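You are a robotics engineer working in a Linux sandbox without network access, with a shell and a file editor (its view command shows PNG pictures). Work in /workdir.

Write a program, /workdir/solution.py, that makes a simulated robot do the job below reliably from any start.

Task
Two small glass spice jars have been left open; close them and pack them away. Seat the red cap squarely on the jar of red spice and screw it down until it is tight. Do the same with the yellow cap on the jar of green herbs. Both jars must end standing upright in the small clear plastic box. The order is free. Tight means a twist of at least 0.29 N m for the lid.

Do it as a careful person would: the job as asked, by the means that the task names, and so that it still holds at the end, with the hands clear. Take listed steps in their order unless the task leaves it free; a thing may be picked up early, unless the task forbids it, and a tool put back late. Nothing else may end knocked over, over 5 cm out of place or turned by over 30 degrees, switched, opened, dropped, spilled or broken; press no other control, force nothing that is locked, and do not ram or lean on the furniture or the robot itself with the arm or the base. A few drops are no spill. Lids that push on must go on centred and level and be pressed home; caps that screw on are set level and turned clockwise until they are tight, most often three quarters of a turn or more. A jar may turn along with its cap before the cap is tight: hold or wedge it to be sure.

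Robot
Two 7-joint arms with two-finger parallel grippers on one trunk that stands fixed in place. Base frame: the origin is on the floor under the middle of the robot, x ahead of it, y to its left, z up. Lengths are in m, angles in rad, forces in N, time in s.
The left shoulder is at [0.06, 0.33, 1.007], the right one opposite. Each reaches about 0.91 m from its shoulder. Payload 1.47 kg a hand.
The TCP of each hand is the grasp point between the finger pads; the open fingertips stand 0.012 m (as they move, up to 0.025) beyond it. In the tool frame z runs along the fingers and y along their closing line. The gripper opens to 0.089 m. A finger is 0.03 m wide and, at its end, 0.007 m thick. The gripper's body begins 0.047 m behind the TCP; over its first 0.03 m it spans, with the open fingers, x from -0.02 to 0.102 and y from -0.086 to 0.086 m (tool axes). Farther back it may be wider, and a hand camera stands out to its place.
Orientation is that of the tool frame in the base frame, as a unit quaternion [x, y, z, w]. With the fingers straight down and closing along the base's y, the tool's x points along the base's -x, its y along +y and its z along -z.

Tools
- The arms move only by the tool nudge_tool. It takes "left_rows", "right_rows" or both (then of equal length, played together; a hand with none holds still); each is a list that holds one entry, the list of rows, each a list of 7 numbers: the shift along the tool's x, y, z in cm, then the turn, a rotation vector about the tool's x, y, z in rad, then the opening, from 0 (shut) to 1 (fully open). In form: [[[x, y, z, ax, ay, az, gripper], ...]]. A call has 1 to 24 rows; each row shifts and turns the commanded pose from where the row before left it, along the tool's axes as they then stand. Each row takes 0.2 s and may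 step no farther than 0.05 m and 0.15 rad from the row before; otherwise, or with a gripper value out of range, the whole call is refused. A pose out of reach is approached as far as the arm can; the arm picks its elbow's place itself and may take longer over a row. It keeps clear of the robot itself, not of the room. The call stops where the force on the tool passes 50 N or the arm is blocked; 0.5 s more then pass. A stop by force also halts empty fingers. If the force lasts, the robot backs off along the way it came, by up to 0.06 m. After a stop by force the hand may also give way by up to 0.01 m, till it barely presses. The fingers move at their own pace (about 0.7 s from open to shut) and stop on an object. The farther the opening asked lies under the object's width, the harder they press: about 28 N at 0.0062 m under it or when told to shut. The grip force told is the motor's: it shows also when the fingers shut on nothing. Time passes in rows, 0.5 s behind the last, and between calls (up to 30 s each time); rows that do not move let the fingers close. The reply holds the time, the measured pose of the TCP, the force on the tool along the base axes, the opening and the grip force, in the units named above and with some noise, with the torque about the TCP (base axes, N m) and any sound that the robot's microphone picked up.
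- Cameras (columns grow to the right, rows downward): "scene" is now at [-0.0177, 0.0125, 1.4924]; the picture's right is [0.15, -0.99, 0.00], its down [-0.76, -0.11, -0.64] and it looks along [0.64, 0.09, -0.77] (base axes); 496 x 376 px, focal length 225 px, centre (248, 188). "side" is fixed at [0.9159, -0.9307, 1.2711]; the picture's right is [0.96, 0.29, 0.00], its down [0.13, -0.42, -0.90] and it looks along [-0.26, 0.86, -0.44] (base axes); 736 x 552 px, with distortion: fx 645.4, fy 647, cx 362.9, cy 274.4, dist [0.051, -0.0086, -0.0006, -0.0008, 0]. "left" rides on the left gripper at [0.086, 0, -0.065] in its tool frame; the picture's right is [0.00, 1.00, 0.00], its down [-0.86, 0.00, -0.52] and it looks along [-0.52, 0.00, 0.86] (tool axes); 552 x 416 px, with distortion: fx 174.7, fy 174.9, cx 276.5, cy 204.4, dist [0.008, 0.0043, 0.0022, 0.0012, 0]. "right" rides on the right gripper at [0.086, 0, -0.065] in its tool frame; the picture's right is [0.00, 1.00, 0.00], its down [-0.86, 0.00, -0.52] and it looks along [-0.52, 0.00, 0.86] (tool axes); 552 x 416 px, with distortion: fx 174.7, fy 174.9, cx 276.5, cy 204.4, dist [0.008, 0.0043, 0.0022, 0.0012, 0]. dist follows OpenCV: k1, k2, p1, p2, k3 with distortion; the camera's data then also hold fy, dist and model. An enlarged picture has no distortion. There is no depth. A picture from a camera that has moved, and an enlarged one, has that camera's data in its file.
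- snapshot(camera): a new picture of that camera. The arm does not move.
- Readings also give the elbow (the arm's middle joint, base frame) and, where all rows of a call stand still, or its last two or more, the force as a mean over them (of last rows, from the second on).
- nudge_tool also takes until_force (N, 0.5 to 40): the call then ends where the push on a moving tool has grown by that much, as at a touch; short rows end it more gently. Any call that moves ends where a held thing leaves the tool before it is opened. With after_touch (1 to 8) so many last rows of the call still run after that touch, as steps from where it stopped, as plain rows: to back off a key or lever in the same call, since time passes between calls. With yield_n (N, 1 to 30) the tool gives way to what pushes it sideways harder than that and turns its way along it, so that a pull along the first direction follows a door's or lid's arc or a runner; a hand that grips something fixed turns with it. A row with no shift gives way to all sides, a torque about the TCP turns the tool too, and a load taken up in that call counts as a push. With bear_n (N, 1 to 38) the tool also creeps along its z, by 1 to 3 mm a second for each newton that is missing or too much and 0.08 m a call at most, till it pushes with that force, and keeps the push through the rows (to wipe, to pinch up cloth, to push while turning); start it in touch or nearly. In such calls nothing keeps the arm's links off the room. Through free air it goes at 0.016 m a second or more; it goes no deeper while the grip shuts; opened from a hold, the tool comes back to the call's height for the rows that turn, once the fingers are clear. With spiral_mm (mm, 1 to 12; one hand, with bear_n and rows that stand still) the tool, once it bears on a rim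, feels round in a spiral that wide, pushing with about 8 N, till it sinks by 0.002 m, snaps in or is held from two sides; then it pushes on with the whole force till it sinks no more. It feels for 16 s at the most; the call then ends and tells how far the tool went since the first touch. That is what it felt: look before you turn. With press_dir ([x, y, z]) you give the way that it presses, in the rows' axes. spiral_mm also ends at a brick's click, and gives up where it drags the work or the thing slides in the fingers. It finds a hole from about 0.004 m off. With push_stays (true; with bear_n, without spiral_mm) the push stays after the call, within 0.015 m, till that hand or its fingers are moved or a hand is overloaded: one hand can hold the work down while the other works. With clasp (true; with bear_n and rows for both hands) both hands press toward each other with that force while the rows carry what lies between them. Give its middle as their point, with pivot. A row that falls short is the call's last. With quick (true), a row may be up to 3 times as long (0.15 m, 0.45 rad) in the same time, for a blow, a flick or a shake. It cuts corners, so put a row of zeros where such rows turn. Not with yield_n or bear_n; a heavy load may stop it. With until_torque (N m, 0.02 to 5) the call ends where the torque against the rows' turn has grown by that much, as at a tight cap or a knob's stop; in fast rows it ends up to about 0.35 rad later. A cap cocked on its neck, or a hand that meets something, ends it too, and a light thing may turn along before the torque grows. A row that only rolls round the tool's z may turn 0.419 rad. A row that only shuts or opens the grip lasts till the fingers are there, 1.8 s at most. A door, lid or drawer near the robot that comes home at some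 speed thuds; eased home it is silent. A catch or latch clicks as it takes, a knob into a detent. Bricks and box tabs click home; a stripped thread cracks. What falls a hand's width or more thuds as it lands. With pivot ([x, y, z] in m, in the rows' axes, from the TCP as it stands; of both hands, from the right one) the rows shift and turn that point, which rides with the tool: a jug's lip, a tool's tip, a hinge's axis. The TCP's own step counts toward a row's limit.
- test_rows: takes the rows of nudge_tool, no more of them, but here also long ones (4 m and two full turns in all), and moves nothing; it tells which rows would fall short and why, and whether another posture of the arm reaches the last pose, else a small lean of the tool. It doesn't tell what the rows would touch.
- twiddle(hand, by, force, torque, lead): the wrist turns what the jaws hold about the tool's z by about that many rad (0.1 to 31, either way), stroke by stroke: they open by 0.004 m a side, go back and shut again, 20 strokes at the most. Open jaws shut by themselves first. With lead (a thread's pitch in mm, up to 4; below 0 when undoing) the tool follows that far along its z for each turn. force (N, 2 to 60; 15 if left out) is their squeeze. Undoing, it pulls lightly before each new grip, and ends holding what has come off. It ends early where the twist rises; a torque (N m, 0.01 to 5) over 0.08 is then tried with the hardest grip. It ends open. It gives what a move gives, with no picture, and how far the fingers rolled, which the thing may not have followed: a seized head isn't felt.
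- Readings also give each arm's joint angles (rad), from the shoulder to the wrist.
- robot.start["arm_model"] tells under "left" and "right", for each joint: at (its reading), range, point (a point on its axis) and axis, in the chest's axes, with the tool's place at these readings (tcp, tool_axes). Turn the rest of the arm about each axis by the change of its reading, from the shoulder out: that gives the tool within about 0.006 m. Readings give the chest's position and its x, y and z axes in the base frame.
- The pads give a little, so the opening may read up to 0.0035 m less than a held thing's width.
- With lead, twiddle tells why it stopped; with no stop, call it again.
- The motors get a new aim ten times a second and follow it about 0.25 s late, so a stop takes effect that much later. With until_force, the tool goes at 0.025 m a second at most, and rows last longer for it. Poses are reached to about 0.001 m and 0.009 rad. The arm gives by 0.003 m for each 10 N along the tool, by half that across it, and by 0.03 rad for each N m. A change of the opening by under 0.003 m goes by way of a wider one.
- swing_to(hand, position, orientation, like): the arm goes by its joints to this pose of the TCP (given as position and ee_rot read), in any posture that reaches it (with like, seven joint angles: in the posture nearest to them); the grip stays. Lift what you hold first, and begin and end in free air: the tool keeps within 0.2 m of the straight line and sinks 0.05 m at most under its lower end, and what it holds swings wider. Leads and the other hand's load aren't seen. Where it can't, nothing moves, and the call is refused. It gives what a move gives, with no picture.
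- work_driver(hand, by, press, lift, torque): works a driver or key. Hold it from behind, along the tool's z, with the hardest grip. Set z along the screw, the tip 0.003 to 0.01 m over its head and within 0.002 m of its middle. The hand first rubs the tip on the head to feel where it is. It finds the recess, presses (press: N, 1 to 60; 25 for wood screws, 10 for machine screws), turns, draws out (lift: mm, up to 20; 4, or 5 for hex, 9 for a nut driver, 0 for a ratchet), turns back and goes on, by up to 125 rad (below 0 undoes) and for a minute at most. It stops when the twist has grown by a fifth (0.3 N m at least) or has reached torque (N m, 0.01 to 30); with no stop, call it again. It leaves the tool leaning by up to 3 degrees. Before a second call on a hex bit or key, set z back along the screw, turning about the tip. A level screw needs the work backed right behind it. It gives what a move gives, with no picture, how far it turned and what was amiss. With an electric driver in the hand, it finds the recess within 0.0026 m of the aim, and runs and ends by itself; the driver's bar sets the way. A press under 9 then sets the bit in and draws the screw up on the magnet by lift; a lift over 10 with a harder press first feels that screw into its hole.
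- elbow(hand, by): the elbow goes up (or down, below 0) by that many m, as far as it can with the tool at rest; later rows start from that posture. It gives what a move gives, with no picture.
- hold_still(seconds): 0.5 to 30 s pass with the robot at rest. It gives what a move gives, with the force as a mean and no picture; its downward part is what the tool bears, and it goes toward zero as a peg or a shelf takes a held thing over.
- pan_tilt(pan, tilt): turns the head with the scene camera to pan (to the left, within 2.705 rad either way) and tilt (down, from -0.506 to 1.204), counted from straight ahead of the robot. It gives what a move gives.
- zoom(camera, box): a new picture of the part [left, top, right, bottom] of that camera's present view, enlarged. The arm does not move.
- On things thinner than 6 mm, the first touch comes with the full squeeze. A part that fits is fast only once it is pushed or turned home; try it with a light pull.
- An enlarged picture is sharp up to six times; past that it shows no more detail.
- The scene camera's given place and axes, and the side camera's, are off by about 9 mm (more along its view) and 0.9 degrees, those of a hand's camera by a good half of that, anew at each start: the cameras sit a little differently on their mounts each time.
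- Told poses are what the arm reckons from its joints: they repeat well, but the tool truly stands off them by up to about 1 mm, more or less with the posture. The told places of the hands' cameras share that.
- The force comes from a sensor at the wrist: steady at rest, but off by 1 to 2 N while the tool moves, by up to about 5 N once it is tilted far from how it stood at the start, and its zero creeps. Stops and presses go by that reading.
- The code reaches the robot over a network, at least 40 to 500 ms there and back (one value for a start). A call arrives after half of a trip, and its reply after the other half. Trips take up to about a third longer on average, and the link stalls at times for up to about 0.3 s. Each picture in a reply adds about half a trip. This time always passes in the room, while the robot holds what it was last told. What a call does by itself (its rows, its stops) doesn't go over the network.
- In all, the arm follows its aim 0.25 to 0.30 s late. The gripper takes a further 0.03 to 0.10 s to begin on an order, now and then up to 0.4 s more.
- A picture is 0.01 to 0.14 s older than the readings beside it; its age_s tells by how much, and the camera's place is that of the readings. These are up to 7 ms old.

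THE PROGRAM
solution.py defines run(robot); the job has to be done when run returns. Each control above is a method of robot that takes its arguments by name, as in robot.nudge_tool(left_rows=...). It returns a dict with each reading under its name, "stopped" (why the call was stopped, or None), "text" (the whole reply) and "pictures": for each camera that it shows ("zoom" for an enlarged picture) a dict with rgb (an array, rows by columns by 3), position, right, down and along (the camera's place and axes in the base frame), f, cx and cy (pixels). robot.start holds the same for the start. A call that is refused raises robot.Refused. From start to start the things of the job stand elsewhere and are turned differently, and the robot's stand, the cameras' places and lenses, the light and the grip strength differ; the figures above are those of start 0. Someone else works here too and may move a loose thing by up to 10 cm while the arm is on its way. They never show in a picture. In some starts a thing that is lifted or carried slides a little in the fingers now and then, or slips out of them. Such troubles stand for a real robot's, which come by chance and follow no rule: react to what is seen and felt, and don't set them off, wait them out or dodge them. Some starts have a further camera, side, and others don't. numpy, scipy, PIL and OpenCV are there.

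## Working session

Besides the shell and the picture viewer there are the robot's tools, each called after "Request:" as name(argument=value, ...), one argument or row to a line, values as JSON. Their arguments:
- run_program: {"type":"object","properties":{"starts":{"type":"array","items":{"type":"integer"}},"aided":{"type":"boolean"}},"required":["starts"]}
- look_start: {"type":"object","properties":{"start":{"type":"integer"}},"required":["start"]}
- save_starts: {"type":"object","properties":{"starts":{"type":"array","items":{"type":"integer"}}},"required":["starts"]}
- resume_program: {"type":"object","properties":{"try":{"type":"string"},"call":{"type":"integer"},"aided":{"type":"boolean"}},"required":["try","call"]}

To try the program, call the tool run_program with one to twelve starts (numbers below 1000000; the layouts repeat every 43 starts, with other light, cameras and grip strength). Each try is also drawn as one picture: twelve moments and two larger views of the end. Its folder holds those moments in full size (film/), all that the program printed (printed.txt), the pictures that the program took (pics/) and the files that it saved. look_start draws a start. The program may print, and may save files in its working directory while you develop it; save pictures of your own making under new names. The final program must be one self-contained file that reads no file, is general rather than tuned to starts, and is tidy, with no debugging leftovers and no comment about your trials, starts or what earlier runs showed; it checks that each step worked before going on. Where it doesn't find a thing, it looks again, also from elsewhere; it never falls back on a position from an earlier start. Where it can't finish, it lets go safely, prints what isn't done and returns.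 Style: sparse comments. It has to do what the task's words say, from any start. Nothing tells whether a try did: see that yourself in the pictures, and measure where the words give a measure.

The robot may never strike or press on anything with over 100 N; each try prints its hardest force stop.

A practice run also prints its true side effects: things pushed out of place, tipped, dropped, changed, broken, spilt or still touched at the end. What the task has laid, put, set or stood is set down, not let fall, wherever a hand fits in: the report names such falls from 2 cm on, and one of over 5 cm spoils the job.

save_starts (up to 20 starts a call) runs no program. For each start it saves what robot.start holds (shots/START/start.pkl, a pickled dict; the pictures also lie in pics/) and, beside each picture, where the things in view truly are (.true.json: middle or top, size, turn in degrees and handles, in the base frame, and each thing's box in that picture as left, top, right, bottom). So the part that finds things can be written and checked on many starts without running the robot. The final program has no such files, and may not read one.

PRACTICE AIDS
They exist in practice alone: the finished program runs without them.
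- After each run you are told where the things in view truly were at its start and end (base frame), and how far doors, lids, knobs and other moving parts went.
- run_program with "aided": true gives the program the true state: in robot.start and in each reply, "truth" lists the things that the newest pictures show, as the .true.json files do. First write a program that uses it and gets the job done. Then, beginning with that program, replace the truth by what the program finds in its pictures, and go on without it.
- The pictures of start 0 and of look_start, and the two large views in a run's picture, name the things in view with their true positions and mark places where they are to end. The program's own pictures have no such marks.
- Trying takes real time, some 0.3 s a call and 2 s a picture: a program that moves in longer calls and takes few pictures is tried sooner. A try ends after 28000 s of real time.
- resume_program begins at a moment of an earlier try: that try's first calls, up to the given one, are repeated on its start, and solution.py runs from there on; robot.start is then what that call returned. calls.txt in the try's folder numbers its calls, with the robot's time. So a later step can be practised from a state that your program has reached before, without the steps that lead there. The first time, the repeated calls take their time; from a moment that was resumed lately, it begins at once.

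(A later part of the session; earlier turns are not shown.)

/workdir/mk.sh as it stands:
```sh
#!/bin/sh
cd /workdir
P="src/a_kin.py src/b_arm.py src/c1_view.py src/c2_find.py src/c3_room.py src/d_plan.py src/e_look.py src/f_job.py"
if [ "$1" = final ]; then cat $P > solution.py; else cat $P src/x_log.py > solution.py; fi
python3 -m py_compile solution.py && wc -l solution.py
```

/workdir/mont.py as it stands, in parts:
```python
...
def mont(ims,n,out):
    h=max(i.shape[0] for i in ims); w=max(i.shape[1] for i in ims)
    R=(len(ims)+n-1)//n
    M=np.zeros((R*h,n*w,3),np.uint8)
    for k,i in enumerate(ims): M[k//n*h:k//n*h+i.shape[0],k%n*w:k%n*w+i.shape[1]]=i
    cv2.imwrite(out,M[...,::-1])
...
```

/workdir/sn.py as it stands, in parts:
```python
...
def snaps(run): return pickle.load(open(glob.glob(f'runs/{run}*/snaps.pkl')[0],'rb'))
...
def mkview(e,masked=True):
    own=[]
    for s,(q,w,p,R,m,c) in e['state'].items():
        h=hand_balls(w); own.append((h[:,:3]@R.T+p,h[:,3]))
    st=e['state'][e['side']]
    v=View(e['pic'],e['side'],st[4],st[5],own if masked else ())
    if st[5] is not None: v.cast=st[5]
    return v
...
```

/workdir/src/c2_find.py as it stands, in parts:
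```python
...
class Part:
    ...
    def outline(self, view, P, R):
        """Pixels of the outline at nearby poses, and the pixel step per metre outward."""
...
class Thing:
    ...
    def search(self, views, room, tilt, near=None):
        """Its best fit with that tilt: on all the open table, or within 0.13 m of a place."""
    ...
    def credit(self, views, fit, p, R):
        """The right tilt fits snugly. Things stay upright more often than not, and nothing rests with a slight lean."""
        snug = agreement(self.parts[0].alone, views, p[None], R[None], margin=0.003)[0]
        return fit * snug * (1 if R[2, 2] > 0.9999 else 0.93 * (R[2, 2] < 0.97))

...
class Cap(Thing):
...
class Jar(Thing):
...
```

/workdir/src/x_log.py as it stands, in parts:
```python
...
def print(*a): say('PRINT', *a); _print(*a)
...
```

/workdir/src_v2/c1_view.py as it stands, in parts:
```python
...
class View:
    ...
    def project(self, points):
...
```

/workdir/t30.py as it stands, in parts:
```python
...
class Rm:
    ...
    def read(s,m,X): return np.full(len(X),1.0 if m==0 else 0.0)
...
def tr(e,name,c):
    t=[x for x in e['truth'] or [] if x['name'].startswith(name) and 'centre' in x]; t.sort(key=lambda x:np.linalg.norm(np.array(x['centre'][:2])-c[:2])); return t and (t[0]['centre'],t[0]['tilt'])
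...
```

Request:
run_program(
  starts=[0,3,8,10,20,25,33,39],
  aided=true,
)

```text
start 0: the program ran to its end; ended at 458 s after 183 calls; force stops 0; side effects: none; picture: runs/028_start0/film.png
truly, at the start (base frame, m): paprika jar middle [0.527, 0.078, 0.81], turned -32.0 degrees; oregano jar middle [0.521, 0.211, 0.81], turned -173.0 degrees; food box top [0.917, -0.346, 0.764], turned -30.0 degrees; lid middle [0.431, 0.12, 0.769], turned -45.0 degrees; serving plate middle [0.619, 0.371, 0.772], turned -45.0 degrees; lid middle [0.643, -0.106, 0.769], turned -45.0 degrees
truly, at the end (base frame, m): paprika jar middle [0.527, 0.078, 0.81], turned -32.0 degrees; oregano jar middle [0.521, 0.211, 0.81], turned -173.0 degrees; serving plate middle [0.619, 0.371, 0.772], turned -45.0 degrees
truly, parts that move: less heat key slides from 0 (shut) to 2 (open) mm: -0 at the start, -0 to -0 on the way, -0 at the end; left table drawer slides from 0 (shut) to 320 (open) mm: 0 at the start, 0 to 0 on the way, 0 at the end; dial turns from 0 (shut) to 355 (open) degrees: 0 at the start, 0 to 0 on the way, 0 at the end
Stopping: dev: upright again.
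Not done: the red cap is not tight on the jar of spice.
Not done: the jar of spice does not stand in the box.
Not done: the yellow cap is not tight on the jar of herbs.
Not done: the jar of herbs does not stand in the box.

start 3: the program ran to its end; ended at 313 s after 135 calls; force stops 0; side effects: none; picture: runs/028_start3/film.png
truly, at the start (base frame, m): paprika jar middle [0.666, -0.029, 0.81], turned -1.0 degrees; oregano jar middle [0.625, 0.051, 0.81], turned 140.0 degrees; food box top [0.763, -0.207, 0.764], turned 59.0 degrees; lid middle [0.396, 0.156, 0.769], turned -45.0 degrees; lid middle [0.608, -0.07, 0.769], turned -45.0 degrees; serving plate middle [0.583, 0.407, 0.772], turned -45.0 degrees; food box middle [0.763, -0.207, 0.79], turned 59.0 degrees; left table drawer middle [0.6, 0.106, 0.661], slid to 0.0 (shut 0.0, open 0.32)
truly, at the end (base frame, m): paprika jar middle [0.666, -0.029, 0.81], turned -1.0 degrees; oregano jar middle [0.625, 0.051, 0.81], turned 140.0 degrees; food box top [0.763, -0.207, 0.764], turned 59.0 degrees; serving plate middle [0.583, 0.407, 0.772], turned -45.0 degrees
truly, parts that move: left table drawer slides from 0 (shut) to 320 (open) mm: 0 at the start, 0 to 0 on the way, 0 at the end; less heat key slides from 0 (shut) to 2 (open) mm: -0 at the start, -0 to -0 on the way, -0 at the end; more heat key slides from 0 (shut) to 2 (open) mm: -0 at the start, -0 to -0 on the way, -0 at the end; dial turns from 0 (shut) to 355 (open) degrees: 0 at the start, 0 to 0 on the way, 0 at the end
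Looking again: the yellow cap slipped out of the right hand.
Stopping: dev: upright again.
Not done: the red cap is not tight on the jar of spice.
Not done: the jar of spice does not stand in the box.
Not done: the yellow cap is not tight on the jar of herbs.
Not done: the jar of herbs does not stand in the box.

start 8: the program ran to its end; ended at 401 s after 168 calls; force stops 0; side effects: none; picture: runs/028_start8/film.png
truly, at the start (base frame, m): paprika jar middle [0.571, -0.09, 0.81], turned -168.0 degrees; oregano jar middle [0.506, -0.034, 0.81], turned -4.0 degrees; food box top [0.796, -0.295, 0.764], turned 126.0 degrees; lid middle [0.431, 0.12, 0.769], turned -45.0 degrees; lid middle [0.644, -0.106, 0.769], turned -45.0 degrees
truly, at the end (base frame, m): paprika jar middle [0.571, -0.09, 0.81], turned -168.0 degrees; oregano jar middle [0.506, -0.034, 0.81], turned -4.0 degrees; food box top [0.796, -0.295, 0.764], turned 126.0 degrees; serving plate middle [0.619, 0.371, 0.772], turned -45.0 degrees
truly, parts that move: less heat key slides from 0 (shut) to 2 (open) mm: -0 at the start, -0 to -0 on the way, -0 at the end; left table drawer slides from 0 (shut) to 320 (open) mm: 0 at the start, 0 to 0 on the way, 0 at the end; dial turns from 0 (shut) to 355 (open) degrees: 0 at the start, 0 to 0 on the way, 0 at the end; more heat key slides from 0 (shut) to 2 (open) mm: -0 at the start, -0 to -0 on the way, -0 at the end
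Looking again: injected.
Looking again: the right hand did not get there: out of reach.
Stopping: dev: upright again.
Not done: the red cap is not tight on the jar of spice.
Not done: the jar of spice does not stand in the box.
Not done: the yellow cap is not tight on the jar of herbs.
Not done: the jar of herbs does not stand in the box.

start 10: the program ran to its end; ended at 182 s after 73 calls; force stops 0; side effects: none; picture: runs/028_start10/film.png
truly, at the start (base frame, m): paprika jar middle [0.612, 0.105, 0.81], turned 61.0 degrees; oregano jar middle [0.508, 0.1, 0.81], turned -98.0 degrees; food box top [0.809, -0.24, 0.764], turned -136.0 degrees; lid middle [0.467, 0.156, 0.769], turned -45.0 degrees; serving plate middle [0.654, 0.407, 0.772], turned -45.0 degrees; lid middle [0.679, -0.071, 0.769], turned -45.0 degrees; left table drawer middle [0.671, 0.105, 0.661], slid to 0.0 (shut 0.0, open 0.32)
truly, at the end (base frame, m): paprika jar middle [0.612, 0.105, 0.81], turned 61.0 degrees; oregano jar middle [0.508, 0.1, 0.81], turned -98.0 degrees; food box top [0.809, -0.24, 0.764], turned -136.0 degrees; lid middle [0.381, 0.233, 0.78], turned 87.0 degrees
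truly, parts that move: left table drawer slides from 0 (shut) to 320 (open) mm: 0 at the start, 0 to 0 on the way, 0 at the end; less heat key slides from 0 (shut) to 2 (open) mm: -0 at the start, -0 to -0 on the way, -0 at the end; dial turns from 0 (shut) to 355 (open) degrees: 0 at the start, 0 to 0 on the way, 0 at the end
Looking again: injected.
Stopping: dev: upright again.
Not done: the red cap is not tight on the jar of spice.
Not done: the jar of spice does not stand in the box.
Not done: the yellow cap is not tight on the jar of herbs.
Not done: the jar of herbs does not stand in the box.

start 20: the program ran to its end; ended at 902 s after 348 calls; force stops 0; side effects: spice jar tipped; picture: runs/028_start20/film.png
truly, at the start (base frame, m): paprika jar middle [0.286, -0.371, 0.81], turned 77.0 degrees; oregano jar middle [0.28, -0.3, 0.81], turned -27.0 degrees; food box top [0.369, -0.779, 0.764], turned 93.0 degrees; lid middle [0.33, -0.48, 0.769], turned -90.0 degrees; lid middle [0.34, -0.17, 0.769], turned -90.0 degrees; serving plate middle [0.65, -0.125, 0.772], turned -90.0 degrees; food box middle [0.369, -0.779, 0.79], turned 93.0 degrees; less heat key middle [0.565, -0.75, 0.822], slid to -0.0 (shut 0.0, open 0.002); glass pan lid middle [0.645, -0.44, 0.796], turned -60.0 degrees; left table drawer middle [0.449, -0.35, 0.661], slid to 0.0 (shut 0.0, open 0.32)
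truly, at the end (base frame, m): paprika jar middle [0.406, -0.376, 0.781], turned -161.0 degrees; oregano jar middle [0.373, -0.807, 0.814], turned -13.0 degrees; food box top [0.369, -0.779, 0.764], turned 93.0 degrees; glass pan lid middle [0.645, -0.44, 0.796], turned -60.0 degrees; dial middle [0.822, -0.265, 0.808], turned to 0.0 degrees (shut 0.0, open 355.0); kitchen timer middle [0.822, -0.265, 0.777], turned -78.0 degrees; serving plate middle [0.65, -0.125, 0.772], turned -90.0 degrees; lid middle [0.407, -0.518, 0.769], turned 102.0 degrees; trivet middle [0.905, -0.465, 0.769], turned -86.0 degrees; left table drawer middle [0.449, -0.35, 0.661], slid to 0.0 (shut 0.0, open 0.32); onion middle [0.95, -0.25, 0.799], turned -50.0 degrees; garlic bulb middle [0.985, -0.325, 0.786], turned -80.0 degrees; less heat key middle [0.565, -0.75, 0.822], slid to -0.0 (shut 0.0, open 0.002); spare potato middle [0.899, -0.079, 0.78], turned 30.0 degrees
truly, parts that move: less heat key slides from 0 (shut) to 2 (open) mm: -0 at the start, -0 to -0 on the way, -0 at the end; left table drawer slides from 0 (shut) to 320 (open) mm: 0 at the start, 0 to 0 on the way, 0 at the end; more heat key slides from 0 (shut) to 2 (open) mm: -0 at the start, -0 to -0 on the way, -0 at the end; hob power key slides from 0 (shut) to 2 (open) mm: -0 at the start, -0 to -0 on the way, -0 at the end; dial turns from 0 (shut) to 355 (open) degrees: 0 at the start, 0 to 0 on the way, 0 at the end
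Looking again: the jar of spice is not where it was.
Looking again: the jar of spice is nowhere to be seen.
Stopping: dev time limit.
Stopping: dev time limit.
Not done: the red cap is not tight on the jar of spice.
Not done: the jar of spice does not stand in the box.

start 25: the program ran to its end; ended at 652 s after 266 calls; force stops 0; side effects: none; picture: runs/028_start25/film.png
truly, at the start (base frame, m): paprika jar middle [0.355, -0.055, 0.81], turned 102.0 degrees; oregano jar middle [0.339, 0.169, 0.81], turned -113.0 degrees; food box top [0.296, -0.359, 0.764], turned 70.0 degrees; less heat key middle [0.515, -0.3, 0.822], slid to -0.0 (shut 0.0, open 0.002); more heat key middle [0.514, -0.41, 0.822], slid to -0.0 (shut 0.0, open 0.002); baby potato middle [0.639, -0.343, 0.839], turned -130.0 degrees; baby potato middle [0.644, -0.377, 0.837], turned -100.0 degrees; baby potato middle [0.626, -0.425, 0.841], turned -80.0 degrees; baby potato middle [0.672, -0.356, 0.842], turned -20.0 degrees; baby potato middle [0.675, -0.321, 0.838], turned 20.0 degrees; hob power key middle [0.513, -0.493, 0.822], slid to -0.0 (shut 0.0, open 0.002); baby potato middle [0.657, -0.408, 0.839], turned -90.0 degrees; two-handled pan middle [0.698, -0.397, 0.862], turned -107.0 degrees; baby potato middle [0.651, -0.449, 0.838], turned -130.0 degrees; baby potato middle [0.707, -0.318, 0.838], turned 10.0 degrees; baby potato middle [0.712, -0.351, 0.84], turned -55.0 degrees
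truly, at the end (base frame, m): paprika jar middle [0.35, -0.13, 0.81], turned 102.0 degrees; oregano jar middle [0.308, -0.327, 0.814], turned 145.0 degrees; food box top [0.296, -0.359, 0.764], turned 70.0 degrees; lid middle [0.308, -0.327, 0.859], turned -174.0 degrees; food box middle [0.296, -0.359, 0.79], turned 70.0 degrees; more heat key middle [0.514, -0.41, 0.822], slid to -0.0 (shut 0.0, open 0.002); hob power key middle [0.513, -0.493, 0.822], slid to -0.0 (shut 0.0, open 0.002); less heat key middle [0.515, -0.3, 0.822], slid to -0.0 (shut 0.0, open 0.002); baby potato middle [0.617, -0.39, 0.837], turned -10.0 degrees; baby potato middle [0.626, -0.425, 0.841], turned -80.0 degrees; baby potato middle [0.644, -0.377, 0.837], turned -100.0 degrees; baby potato middle [0.651, -0.449, 0.838], turned -130.0 degrees; baby potato middle [0.657, -0.408, 0.839], turned -90.0 degrees; baby potato middle [0.672, -0.356, 0.842], turned -20.0 degrees; serving plate middle [0.6, 0.325, 0.772], turned -90.0 degrees
truly, parts that move: less heat key slides from 0 (shut) to 2 (open) mm: -0 at the start, -0 to -0 on the way, -0 at the end; more heat key slides from 0 (shut) to 2 (open) mm: -0 at the start, -0 to -0 on the way, -0 at the end; hob power key slides from 0 (shut) to 2 (open) mm: -0 at the start, -0 to -0 on the way, -0 at the end; left table drawer slides from 0 (shut) to 320 (open) mm: 0 at the start, 0 to 0 on the way, 0 at the end; dial turns from 0 (shut) to 355 (open) degrees: 0 at the start, 0 to 0 on the way, 0 at the end
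Looking again: the jar of herbs is not where it was.
Stopping: dev: packed.
Not done: the red cap is not tight on the jar of spice.
Not done: the jar of spice does not stand in the box.

start 33: the program ran to its end; ended at 743 s after 286 calls; force stops 0; side effects: none; picture: runs/028_start33/film.png
truly, at the start (base frame, m): paprika jar middle [0.733, -0.092, 0.81], turned 68.0 degrees; oregano jar middle [0.513, 0.059, 0.81], turned 26.0 degrees; food box top [0.943, -0.278, 0.764], turned -15.0 degrees; lid middle [0.431, 0.12, 0.769], turned -45.0 degrees; lid middle [0.644, -0.106, 0.769], turned -45.0 degrees
truly, at the end (base frame, m): paprika jar middle [0.733, -0.092, 0.81], turned 68.0 degrees; oregano jar middle [0.963, -0.282, 0.814], turned -44.0 degrees; food box top [0.943, -0.278, 0.764], turned -15.0 degrees; serving plate middle [0.619, 0.371, 0.772], turned -45.0 degrees
truly, parts that move: less heat key slides from 0 (shut) to 2 (open) mm: -0 at the start, -0 to -0 on the way, -0 at the end; left table drawer slides from 0 (shut) to 320 (open) mm: 0 at the start, 0 to 0 on the way, 0 at the end; dial turns from 0 (shut) to 355 (open) degrees: 0 at the start, 0 to 0 on the way, 0 at the end; more heat key slides from 0 (shut) to 2 (open) mm: -0 at the start, -0 to -0 on the way, -0 at the end; hob power key slides from 0 (shut) to 2 (open) mm: -0 at the start, -0 to -0 on the way, -0 at the end
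Looking again: the right hand did not get there: stopped in row 3 (right hand): the held thing left the tool; the commanded pose is now the measured one.
Looking again: the right hand did not get there: stopped in row 4 (right hand): the held thing left the tool; the commanded pose is now the measured one.
Stopping: dev: packed.
Not done: the red cap is not tight on the jar of spice.
Not done: the jar of spice does not stand in the box.

start 39: the program ran to its end; ended at 175 s after 71 calls; force stops 0; side effects: none; picture: runs/028_start39/film.png
truly, at the start (base frame, m): paprika jar middle [0.622, -0.083, 0.81], turned 145.0 degrees; oregano jar middle [0.552, -0.108, 0.81], turned 38.0 degrees; food box top [0.905, -0.363, 0.764], turned 98.0 degrees; lid middle [0.467, 0.085, 0.769], turned -45.0 degrees; serving plate middle [0.654, 0.336, 0.772], turned -45.0 degrees; left table drawer middle [0.671, 0.035, 0.661], slid to 0.0 (shut 0.0, open 0.32); lid middle [0.679, -0.141, 0.769], turned -45.0 degrees
truly, at the end (base frame, m): paprika jar middle [0.622, -0.083, 0.81], turned 145.0 degrees; oregano jar middle [0.552, -0.108, 0.81], turned 38.0 degrees
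truly, parts that move: left table drawer slides from 0 (shut) to 320 (open) mm: 0 at the start, 0 to 0 on the way, 0 at the end; less heat key slides from 0 (shut) to 2 (open) mm: -0 at the start, -0 to -0 on the way, -0 at the end; dial turns from 0 (shut) to 355 (open) degrees: 0 at the start, 0 to 0 on the way, 0 at the end
Looking again: injected.
Stopping: dev: upright again.
Not done: the red cap is not tight on the jar of spice.
Not done: the jar of spice does not stand in the box.
Not done: the yellow cap is not tight on the jar of herbs.
Not done: the jar of herbs does not stand in the box.
```

```bash
cd /workdir && ./mk.sh final && for s in 0 3 8 10 39; do echo "== $s"; sed -n '7,$p' runs/028_start$s/log.txt | grep -E "INJECT|take|PRINT|cap |text" | grep -v "confirm\|^ \|Not done\|raise" | cut -c1-130; done
```

```text
1697 solution.py
== 0
[  92 #39 s9] INJECT flip red cap
[ 122 #47 s11] take red cap right pitch 32 z 28 move 8cm lift 2 ease 1.00 w 0.0388 F 27.4 force [-0.2 -0.1 -0.3] 
[ 180 #70 s14] take red cap left pitch 75 z 33 move 0cm lift 2 ease 0.68 w 0.0388 F 27.6 force [0.3 0.3 0.4] 
[ 228 #91 s17] take red cap right pitch 58 z 31 move 1cm lift 2 ease 0.52 w 0.0388 F 28.1 force [-0.3 -0.4 -0.3] 
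[ 258 #109 s21] find red cap 0.78 [ 0.5  0.8 -0.4] tilt 180/0 
[ 258 #109 s21] find yellow cap 0.78 [-0.5  2.8 -0.4] tilt 0/0 
[ 306 #120 s23] take red cap right pitch 32 z 28 move 1cm lift 2 ease 1.00 w 0.0388 F 28.0 force [-0.5  0.  -0.2] 
[ 356 #139 s26] take red cap left pitch 75 z 33 move 0cm lift 2 ease 0.64 w 0.0392 F 27.8 force [-0.7  0.6  0.1] 
[ 402 #160 s29] take red cap right pitch 58 z 31 move 1cm lift 2 ease 0.38 w 0.0392 F 27.3 force [ 0.   0.  -0.1] 
[ 439 #180 s33] find red cap 0.77 [-0.4  1.  -0.4] tilt 0/0 
[ 439 #180 s33] find yellow cap 0.77 [-0.   2.6 -0.4] tilt 0/0 
[ 458 #183 s33] PRINT Stopping: dev: upright again.
== 3
[  76 #38 s9] INJECT flip yellow cap
[ 107 #48 s11] take yellow cap left pitch 32 z 28 move 3cm lift 2 ease 0.97 w 0.0388 F 28.1 force [0.1 0.3 0. ] 
[ 151 #67 s14] take yellow cap right pitch 58 z 32 move 1cm lift 2 ease 1.00 w 0.0412 F 28.0 force [ 1.1  0.3 -0.1] 
[ 188 #90 s18] find yellow cap 0.82 [ 0.8 -0.8 -1.1] tilt 180/0 
[ 232 #101 s20] take yellow cap left pitch 32 z 28 move 1cm lift 2 ease 0.98 w 0.038 F 28.1 force [0.3 0.3 0.6] 
[ 274 #120 s23] take yellow cap right pitch 58 z 31 move 1cm lift 2 ease 1.00 w 0.0401 F 28.1 force [ 0.4 -0.2 -0.5] 
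[ 280 #122 s23] PRINT Looking again: the yellow cap slipped out of the right hand.
[ 281 #123 s23]    text nudge_tool ['stopped in row 3 (right hand): the held thing left the tool; the commanded pose is now the me
[ 302 #134 s26] find yellow cap 0.82 [-0.2 -1.1 -1.1] tilt 0/0 
[ 313 #135 s26] PRINT Stopping: dev: upright again.
== 8
[  80 #39 s9] INJECT flip red cap
[ 101 #47 s11] take red cap right pitch 32 z 28 move 6cm lift 2 ease 0.32 w 0.0388 F 22.2 force [-0.1 -0.9  1.5] 
[ 122 #59 s12] INJECT relook
[ 122 #59 s12] PRINT Looking again: injected.
[ 135 #68 s15] find red cap 0.81 [-0.5  1.  -1.9] tilt 90/90 
[ 176 #77 s17] take red cap right pitch 90 z 34 move 1cm lift 2 ease 0.83 w 0.0384 F 22.0 force [0.3 0.3 0.2] 
[ 219 #97 s20]    text nudge_tool ['right hand out of reach, approached as far as the arm can: row 6 (row 6: joint 7 at its end (1
[ 220 #98 s20]    text nudge_tool ['right hand out of reach, approached as far as the arm can: row 1 (row 1: joint 7 at its end (1
[ 220 #98 s20] PRINT Looking again: the right hand did not get there: out of reach.
[ 221 #99 s20]    text nudge_tool ['right hand out of reach, approached as far as the arm can: row 2 (row 2: joint 7 at its end (1
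[ 222 #100 s20]    text nudge_tool ['right hand out of reach, approached as far as the arm can: row 3 (row 3: joint 7 at its end (
[ 250 #113 s23] find red cap 0.80 [-0.4  1.6 -0.9] tilt 90/90 
[ 296 #123 s25] take red cap right pitch 90 z 33 move 2cm lift 5 ease 1.00 w 0.0388 F 21.6 force [ 0.   0.6 -0.4] 
[ 348 #147 s28] take red cap right pitch 58 z 32 move 2cm lift 5 ease 0.22 w 0.0388 F 21.9 force [-2.4  2.3 -1. ] 
[ 383 #167 s32] find red cap 0.80 [-0.2  1.5 -1.4] tilt 0/0 
[ 401 #168 s32] PRINT Stopping: dev: upright again.
== 10
[  98 #42 s9] INJECT flip yellow cap
[ 128 #50 s11] take yellow cap left pitch 32 z 28 move 11cm lift 2 ease 0.87 w 0.0392 F 27.5 force [-0.6  0.1  0.1] 
[ 150 #61 s12] INJECT relook
[ 150 #61 s12] PRINT Looking again: injected.
[ 171 #72 s15] find yellow cap 0.68 [  6.6  -0.7 -11.3] tilt 90/0 
[ 182 #73 s15] PRINT Stopping: dev: upright again.
== 39
[  96 #39 s9] INJECT flip yellow cap
[ 129 #48 s11] take yellow cap left pitch 32 z 28 move 7cm lift 2 ease 1.00 w 0.0389 F 28.1 force [0.6 1.4 0.3] 
[ 150 #59 s12] INJECT relook
[ 150 #59 s12] PRINT Looking again: injected.
[ 169 #70 s15] find yellow cap 0.70 [  4.3  -2.7 -11.9] tilt 90/0 
[ 175 #71 s15] PRINT Stopping: dev: upright again.
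```

```bash
cd /workdir && sed -n '7,$p' runs/028_start20/log.txt | grep -v "^ \|Not done\|raise\|POSTURE" | cut -c1-140 | awk 'NR<=62'
```

```text
[  54 #33 s8] survey level 0.7597 (19s)
[  73 #35 s8] INJECT flip red cap
[  86 #39 s9] confirm red cap 0.65 [-2.9  1.1 -0.3] tilt 0/180 
[  92 #41 s10] confirm red cap 0.70 [-1.9  1.7 -0.3] tilt 0/180 
[  98 #43 s10] take red cap right pitch 32 z 28 move 10cm lift 2 ease 1.00 w 0.0392 F 19.4 force [-0.2 -0.1 -0.5] 
[ 110 #49 s10] lower True z 30.3 
[ 115 #53 s11] confirm red cap 0.76 [-2.8 -0.5 -0.8] tilt 90/90 
[ 130 #59 s12] confirm red cap 0.76 [-0.9  0.3 -0.8] tilt 90/90 
[ 136 #61 s13] confirm red cap 0.76 [-2.9  0.7 -0.8] tilt 90/90 
[ 141 #63 s13] take red cap right pitch 58 z 32 move 1cm lift 2 ease 0.70 w 0.0388 F 19.8 force [-0.4  0.  -0.3] 
[ 152 #69 s13] lower True z 31.2 
[ 158 #73 s14] confirm red cap 0.70 [-1.4 -0.4 -0.3] tilt 180/0 
[ 174 #83 s17] find red cap 0.80 [-0.8 -2.1 -0.3] tilt 180/0 
[ 174 #83 s17] find jar of spice 0.38 [-0.3 -3.1 -0.3] tilt 0/0 (7s)
[ 197 #87 s18] confirm red cap 0.72 [-2.7 -0.1 -0.3] tilt 180/180 
[ 203 #89 s19] confirm red cap 0.79 [-1.1  1.2 -0.3] tilt 180/180 
[ 207 #91 s19] take red cap right pitch 32 z 28 move 1cm lift 2 ease 1.00 w 0.0384 F 19.8 force [-0.4  0.  -0.7] 
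[ 218 #97 s19] lower True z 32.3 
[ 223 #101 s20] confirm red cap 0.65 [-0.8 -1.9 -0.8] tilt 90/90 
[ 239 #108 s21] confirm red cap 0.77 [-1.4  0.1 -0.8] tilt 90/90 
[ 245 #110 s22] confirm red cap 0.79 [-1.   0.7 -0.8] tilt 90/90 
[ 250 #112 s22] take red cap right pitch 58 z 32 move 1cm lift 2 ease 0.46 w 0.0384 F 20.5 force [-0.2 -0.2 -0.4] 
[ 260 #118 s22] lower True z 32.0 
[ 266 #122 s23] confirm red cap 0.70 [ 3.3 -1.2 -0.3] tilt 0/0 
[ 288 #135 s26] find red cap 0.61 [ 5.2  2.  -0.3] tilt 0/0 
[ 288 #135 s26] find jar of spice 0.39 [-2.6  0.7  2. ] tilt 0/39 (6s)
[ 336 #141 s27] confirm jar of spice 0.45 [-2.8 10.4  0.5] tilt 0/44 
[ 342 #143 s28] confirm jar of spice 0.33 [-1.  -4.7 -8.2] tilt 0/62 
[ 348 #145 s28] take jar of spice right pitch 51 z 55 move 10cm lift 13 ease 0.94 w 0.0416 F 20.0 force [-0.2 -0.3 -0.9] 
[ 367 #153 s28] lower True z 70.4 
[ 372 #157 s29] confirm jar of spice FALSE 0.00 [ -1.  -30.   27.7] tilt 90/0 
[ 372 #157 s29] PRINT Looking again: the jar of spice is not where it was.
[ 395 #170 s32] find red cap 0.69 [-2.4  0.3 -0.3] tilt 0/0 
[ 395 #170 s32] find yellow cap 0.79 [ 0.2 -0.7 -0.3] tilt 0/0 
[ 395 #170 s32] find jar of spice FALSE 0.29 [ -1.  -30.   27.7] tilt 90/0 (7s)
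[ 395 #170 s32] find jar of herbs 0.59 [-1.2 -0.4 -0.3] tilt 0/0 (7s)
[ 426 #177 s34] find jar of spice FALSE 0.25 [ -1.  -30.   27.7] tilt 90/0 (10s)
[ 452 #186 s36] find jar of spice FALSE 0.24 [ -1.  -30.   27.7] tilt 90/0 (15s)
[ 478 #193 s38] find jar of spice FALSE 0.29 [ -1.  -30.   27.7] tilt 90/0 (18s)
[ 510 #201 s40] find jar of spice FALSE 0.26 [ -1.  -30.   27.7] tilt 90/0 (19s)
[ 569 #206 s41] confirm jar of herbs 0.61 [-0.3  1.3 -0.3] tilt 0/0 
[ 576 #209 s42] confirm jar of herbs 0.71 [ 0.8  1.3 -0.3] tilt 0/0 
[ 582 #211 s42] take jar of herbs left pitch 66 z 76 move 8cm lift 2 ease 1.00 w 0.042 F 19.9 force [-0.1  0.3 -0.2] 
[ 590 #217 s42] lower True z 75.4 
[ 595 #221 s43] confirm jar of herbs 0.60 [ 0.2  0.5 -0.3] tilt 0/0 
[ 610 #226 s44] confirm jar of herbs 0.51 [ 0.1 -0.2 -0.3] tilt 0/0 
[ 616 #228 s45] confirm jar of herbs 0.70 [-0.7  1.  -0.3] tilt 0/0 
[ 621 #230 s45] take jar of herbs left pitch 10 z 50 ease 0.41 w 0.0416 F 20.1 force [-0.5  0.9  2.3] (5s)
[ 621 #231 s46] mouth [ 0.4  1.2 -0.3] tilt 0/0 body [2. 0. 0.] 
[ 628 #235 s47] confirm yellow cap 0.79 [ 1.3 -1.1 -0.3] tilt 0/0 
[ 633 #237 s48] confirm yellow cap 0.83 [ 1.1 -0.1 -0.3] tilt 0/0 
[ 637 #239 s48] take yellow cap right pitch 90 z 26 ease 0.63 w 0.0388 F 20.2 force [ 0.1  0.4 -1. ] 
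[ 646 #245 s50] refit yellow cap 0.83 d [ 0.  -1.6  0. ] err [ 0.6 -1.9 -0.3] tilt 0/0 -> [ 1.8 -0.8 -0.4] tilt 0/0 
[ 649 #247 s50] lower True z 126.2 
[ 653 #248 s50]    text nudge_tool ['the right tool went since the first touch: [-0.0007, -0.0013, -0.0114]']
[ 653 #248 s50] seat z 88.3 force [ 0.6  0.9 -0.6] err [ 0.1 -1.8 -0.3] tilt 0/0 
[ 703 #280 s50] screw turned 4.53 z 85.5 -9:-0.01 -78:0.03 -9:-0.01 -78:0.03 -10:0.00 -78:0.02 -10:0.00 -52:-0.21 -57:0.27 -60:0.32 -62:0.36
[ 721 #291 s51] confirm box 0.68 [-2.7 -2.1] yaw -0.6 
[ 755 #295 s52] confirm jar of herbs 0.58 [-0.  -1.7 -0.3] tilt 0/0 
[ 760 #297 s53] confirm jar of herbs 0.67 [ 0.5 -0.3 -0.3] tilt 0/0 
[ 765 #299 s53] take jar of herbs right pitch 90 z 103 move 47cm lift 5 ease 0.75 w 0.0388 F 20.1 force [-0.5  0.3 -1.2] 
[ 772 #303 s54] confirm box 0.63 [-0.   0.4] yaw -1.7 
```

```bash
cd /workdir && for s in 25 33; do echo "== $s"; sed -n '/INJECT/,$p' runs/028_start$s/log.txt | grep -v "^ \|Not done\|raise\|POSTURE\|box\|cap \|cpu\|ABORT\|Error\|^$" | cut -c1-140; done; cat t30.py
```

```text
== 25
[ 335 #153 s22] INJECT lay jar of herbs
[ 365 #156 s23] confirm jar of herbs FALSE 0.19 [-0.6 -0.2 -0.7] tilt 0/0 
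[ 365 #156 s23] PRINT Looking again: the jar of herbs is not where it was.
[ 392 #173 s26] find jar of herbs* 0.69 [-1.2  0.9 -0.7] tilt 0/0 (7s)
[ 405 #174 s26] INJECT lay jar of herbs
[ 432 #177 s27] confirm jar of herbs 0.63 [-1.6  0.6 -0.7] tilt 0/0 
[ 438 #179 s28] confirm jar of herbs 0.42 [-1.8  2.  -0.7] tilt 0/0 
[ 443 #181 s28] take jar of herbs right pitch 49 z 62 move 13cm lift 2 ease 1.00 w 0.0425 F 22.3 force [ 0.2 -0.4  0.1] 
[ 456 #187 s28] lower True z 28.0 
[ 461 #191 s29] confirm jar of herbs 0.74 [-1.3  1.  -1.2] tilt 90/90 
[ 488 #206 s32] find jar of herbs* 0.76 [-2.2 -1.  -1.2] tilt 90/90 (7s)
[ 511 #211 s33] confirm jar of herbs 0.71 [-1.2  1.9 -1.2] tilt 90/90 
[ 517 #213 s34] confirm jar of herbs 0.68 [-0.2  1.4 -1.2] tilt 90/90 
[ 522 #215 s34] take jar of herbs right pitch 56 z 29 move 5cm lift 2 ease 1.00 w 0.0421 F 22.3 force [-0.2 -0.7  0.4] 
[ 534 #221 s34] lower True z 57.2 
[ 540 #225 s35] confirm jar of herbs 0.55 [-1.2  2.1 -0.7] tilt 0/0 
[ 563 #238 s38] find jar of herbs* 0.68 [-1.4  2.2 -0.7] tilt 0/0 (7s)
[ 614 #246 s40] confirm jar of herbs 0.61 [-1.1  2.2 -0.7] tilt 0/0 
[ 619 #248 s41] confirm jar of herbs 0.72 [-1.7  2.1 -0.7] tilt 0/0 
[ 623 #250 s41] take jar of herbs right pitch 90 z 104 move 54cm lift 5 ease 0.72 w 0.0389 F 21.5 force [ 0.3 -0.2 -0.1] 
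[ 645 #261 s43] lower True z 107.9 
[ 650 #265 s44] confirm jar of herbs 0.59 [-0.8  1.9 -0.7] tilt 0/0 
[ 652 #266 s44] PRINT Stopping: dev: packed.
== 33
[ 216 #109 s16] INJECT lay jar of herbs
[ 243 #112 s17] confirm jar of herbs 0.68 [-1.4 -0.3 -0.2] tilt 0/0 
[ 249 #114 s18] confirm jar of herbs 0.72 [-3.9  6.2 -0.2] tilt 0/0 
[ 255 #116 s18] take jar of herbs right pitch 49 z 63 move 9cm lift 2 ease 1.00 w 0.0421 F 20.4 force [ 0.2 -1.4 -0.2] 
[ 268 #122 s18] lower True z 26.8 
[ 274 #126 s19] confirm jar of herbs 0.66 [-2.3 -2.9  0.3] tilt 90/90 
[ 293 #137 s22] find jar of herbs* 0.75 [-0.6 -1.2  0.3] tilt 90/90 (5s)
[ 303 #138 s22] INJECT lay jar of herbs
[ 314 #142 s23] confirm jar of herbs 0.75 [1.7 0.3 0.3] tilt 90/90 
[ 319 #144 s24] confirm jar of herbs 0.77 [0.6 1.  0.3] tilt 90/90 
[ 324 #146 s24] take jar of herbs left pitch 90 z 36 move 12cm lift 2 ease 1.00 w 0.0417 F 21.4 force [-0.3 -0.3  0.9] 
[ 335 #152 s24] lower True z 36.1 
[ 341 #156 s25] confirm jar of herbs 0.76 [1.8 0.2 0.3] tilt 90/90 
[ 363 #168 s28] find jar of spice 0.43 [ 7.2 -5.4 -0.2] tilt 0/0 (6s)
[ 363 #168 s28] find jar of herbs* 0.79 [0.2 0.4 0.3] tilt 90/90 (6s)
[ 395 #173 s29] confirm jar of herbs 0.73 [-1.6 -0.6  0.3] tilt 90/90 
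[ 402 #175 s30] confirm jar of herbs 0.69 [ 2.9 -2.4  0.3] tilt 90/90 
[ 407 #177 s30] take jar of herbs right pitch 56 z 30 move 6cm lift 2 ease 1.00 w 0.0417 F 21.0 force [-0.6  0.1 -1.1] 
[ 419 #183 s30] lower True z 54.4 
[ 426 #187 s31] confirm jar of herbs 0.60 [-2.1 -2.2 -0.2] tilt 0/0 
[ 454 #202 s34] find jar of herbs* 0.68 [ 0.4 -1.5 -0.2] tilt 0/0 (6s)
[ 511 #212 s36] confirm jar of herbs 0.56 [-0.1 -3.  -0.2] tilt 0/0 
[ 517 #214 s37] confirm jar of herbs 0.67 [-0.9 -3.6 -0.2] tilt 0/0 
[ 523 #216 s37] take jar of herbs right pitch 26 z 101 move 58cm lift 5 ease 0.64 w 0.0386 F 20.5 force [ 0.4 -1.8 -0.7] 
[ 525 #218 s37]    text nudge_tool ['stopped in row 3 (right hand): the held thing left the tool; the commanded pose is now the measured one
[ 525 #218 s37] PRINT Looking again: the right hand did not get there: stopped in row 3 (right hand): the held thing left the tool; the comm
[ 551 #232 s40] find jar of herbs* 0.66 [ 0.4 -0.9 -0.2] tilt 0/0 (6s)
[ 606 #240 s42] confirm jar of herbs 0.58 [-2.8 -0.5 -0.2] tilt 0/0 
[ 613 #242 s43] confirm jar of herbs 0.68 [-3.2 -1.6 -0.2] tilt 0/0 
[ 618 #244 s43] take jar of herbs right pitch 26 z 100 move 58cm lift 5 ease 0.77 w 0.0394 F 20.7 force [-0.3 -0.5 -1.7] 
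[ 620 #245 s43]    text nudge_tool ['stopped in row 4 (right hand): the held thing left the tool; the commanded pose is now the measured one
[ 620 #245 s43] PRINT Looking again: the right hand did not get there: stopped in row 4 (right hand): the held thing left the tool; the comm
[ 642 #257 s46] find jar of herbs* 0.69 [ 0.2 -1.  -0.2] tilt 0/0 (6s)
[ 697 #266 s48] confirm jar of herbs 0.57 [-2.7 -1.8 -0.2] tilt 0/0 
[ 703 #268 s49] confirm jar of herbs 0.68 [-3.4 -2.5 -0.2] tilt 0/0 
[ 708 #270 s49] take jar of herbs right pitch 26 z 100 move 58cm lift 5 ease 0.66 w 0.0394 F 20.4 force [-0.3 -0.7 -1.5] 
[ 732 #280 s51] lower True z 103.5 
[ 738 #284 s52] confirm jar of herbs 0.57 [-2.9 -0.5 -0.2] tilt 0/0 
[ 743 #286 s52] PRINT Stopping: dev: packed.
"""finders on the seek views of the runs with falls"""
from sn import *
np.set_printoptions(precision=3,suppress=True)
class Rm:
    level=0.7592; edge=0; bulky=1
    def __init__(s,c): s.c=np.array(c)
    def floor(s,t,P): return np.full(len(P),s.level+(0.004 if len(s.c)>2 else 0))
    def read(s,m,X): return np.full(len(X),1.0 if m==0 else 0.0)
    def bounds(s): return s.c[:2]-0.12,s.c[:2]+0.12
def tr(e,name,c):
    t=[x for x in e['truth'] or [] if x['name'].startswith(name) and 'centre' in x]; t.sort(key=lambda x:np.linalg.norm(np.array(x['centre'][:2])-c[:2])); return t and (t[0]['centre'],t[0]['tilt'])
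for run,idx,kind,c in (('024_start45',(43,44),'yellow',(.5,-.28)),('024_start45',(58,59),'yellow',(.5,-.28)),('024_start47',(34,35),'red',(.63,-.06)),('024_start47',(52,53),'red',(.6,0)),('024_start47',(24,25),'red',(.63,-.1)),('024_start61',(31,32),'yellow',(.35,-.25)),
        ('024_start57',(15,16),'red',(.57,-.07)),('024_start57',(15,16,17),'red',(.57,-.07)),('024_start57',(18,19,20),'red',(.57,-.07)),('024_start54',(36,37),'yellow',(.5,0)),('024_start59',(15,16),'red',(.58,0)),
        ('024_start59',(28,29),'spice',(.82,-.3,1)),('024_start59',(28,29,30),'spice',(.82,-.3,1)),('024_start59',(38,39),'spice',(.82,-.3,1)),('024_start54',(52,53),'herbs',(.81,-.3,1)),('024_start54',(52,53,54),'spice',(.81,-.3,1)),('024_start45',(20,21,22),'spice',(.38,-.75)),('024_start50',(21,22),'herbs',(.76,-.24,1))):
    S=snaps(run); V=[mkview(S[k]) for k in idx]; t=time.process_time()
    if kind in('red','yellow'): th=Cap(kind); name='lid'
    else: th=Jar(kind,Cap('red' if kind=='spice' else 'yellow')); th.wear_cap(True); th.tight=True; name={'spice':'pap','herbs':'ore'}[kind]
    fits=[th.search(V,Rm(c),x) for x in th.TILTS]
    ok=th.find(V,Rm(c),th.TILTS)
    print(run,idx,kind,ok,[(round(f[0],2),round(th.credit(V,*f),2),round(np.degrees(np.arccos(min(1,f[2][2,2]))))) for f in fits if f[0]],ok and (th.middle,round(np.degrees(th.tilt))),ok and tr(S[idx[-1]],name,th.middle),f'{time.process_time()-t:.0f}s')
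```

```bash
cd /workdir && cat > t42.py <<'EOF'
exec(open('t30.py').read().split('for run,idx')[0])
ims=[]
for run,idx,kind,c in (('028_start10',(13,14,15),'yellow',(.381,.233)),('028_start39',(13,14,15),'yellow',None),('028_start8',(13,14,15),'red',None),('028_start20',(24,25,26),'spice',(.286,-.371))):
    S=snaps(run); V=[mkview(S[k]) for k in idx]
    name='lid' if kind!='spice' else 'pap'
    if c is None: c=[t for t in S[idx[-1]]['truth'] if t['name']=='lid' and t['tilt']>45][0]['centre'][:2]
    th=Cap(kind) if name=='lid' else Jar(kind,Cap('red'))
    rm=Rm(c); rm.level=S[idx[-1]]['level']
    fits=[th.search(V,rm,x) for x in th.TILTS]
    print(run,kind,[(round(f[0],2),round(th.credit(V,*f),2),round(np.degrees(np.arccos(min(1,f[2][2,2])))),(f[1]+f[2][:,2]*th.height/2).round(3)) for f in fits if f[0]],tr(S[idx[-1]],name,np.array(c)))
    for v in V:
        p=np.array([*c,0.78 if name=='lid' else 0.81]); x,y=v.project(p[None])[0]; h=int((0.04 if name=='lid' else 0.09)*v.f[0]/((p-v.eye)@v.axes[:,2])); x,y=int(x),int(y)
        im=cv2.resize(cv2.getRectSubPix(v.rgb.astype(np.uint8),(2*h+1,2*h+1),(x,y)),(300,300),interpolation=cv2.INTER_CUBIC); s=300/(2*h+1)
        for f,col in zip(fits,((0,255,255),(255,0,255),(0,255,0))):
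            if not f[0]: continue
            for u,w in th.parts[0].outline(v,f[1][None],f[2][None])[0][0][::2]: cv2.circle(im,(int((u-x+h+.5)*s),int((w-y+h+.5)*s)),1,col,-1)
        ims.append(im)
mont(ims,3,'v/a.png')
EOF
python3 t42.py
```

```text
028_start10 yellow [(np.float64(0.68), np.float64(0.48), 0, array([0.388, 0.232, 0.769])), (np.float64(0.83), np.float64(0.44), 90, array([0.383, 0.234, 0.779]))] ([0.381, 0.233, 0.78], 90)
028_start39 yellow [(np.float64(0.7), np.float64(0.52), 0, array([0.414, 0.135, 0.768])), (np.float64(0.83), np.float64(0.46), 90, array([0.411, 0.137, 0.779]))] ([0.41, 0.138, 0.78], 90)
028_start8 red [(np.float64(0.53), np.float64(0.46), 0, array([ 0.684, -0.154,  0.768])), (np.float64(0.81), np.float64(0.7), 90, array([ 0.682, -0.158,  0.778]))] ([0.683, -0.159, 0.78], 90)
028_start20 spice [(np.float64(0.38), np.float64(0.35), 0, array([ 0.285, -0.374,  0.81 ])), (np.float64(0.37), np.float64(0.27), 32, array([ 0.285, -0.362,  0.813])), (np.float64(0.39), np.float64(0.32), 90, array([ 0.29 , -0.344,  0.781]))] ([0.286, -0.371, 0.81], 0)
```

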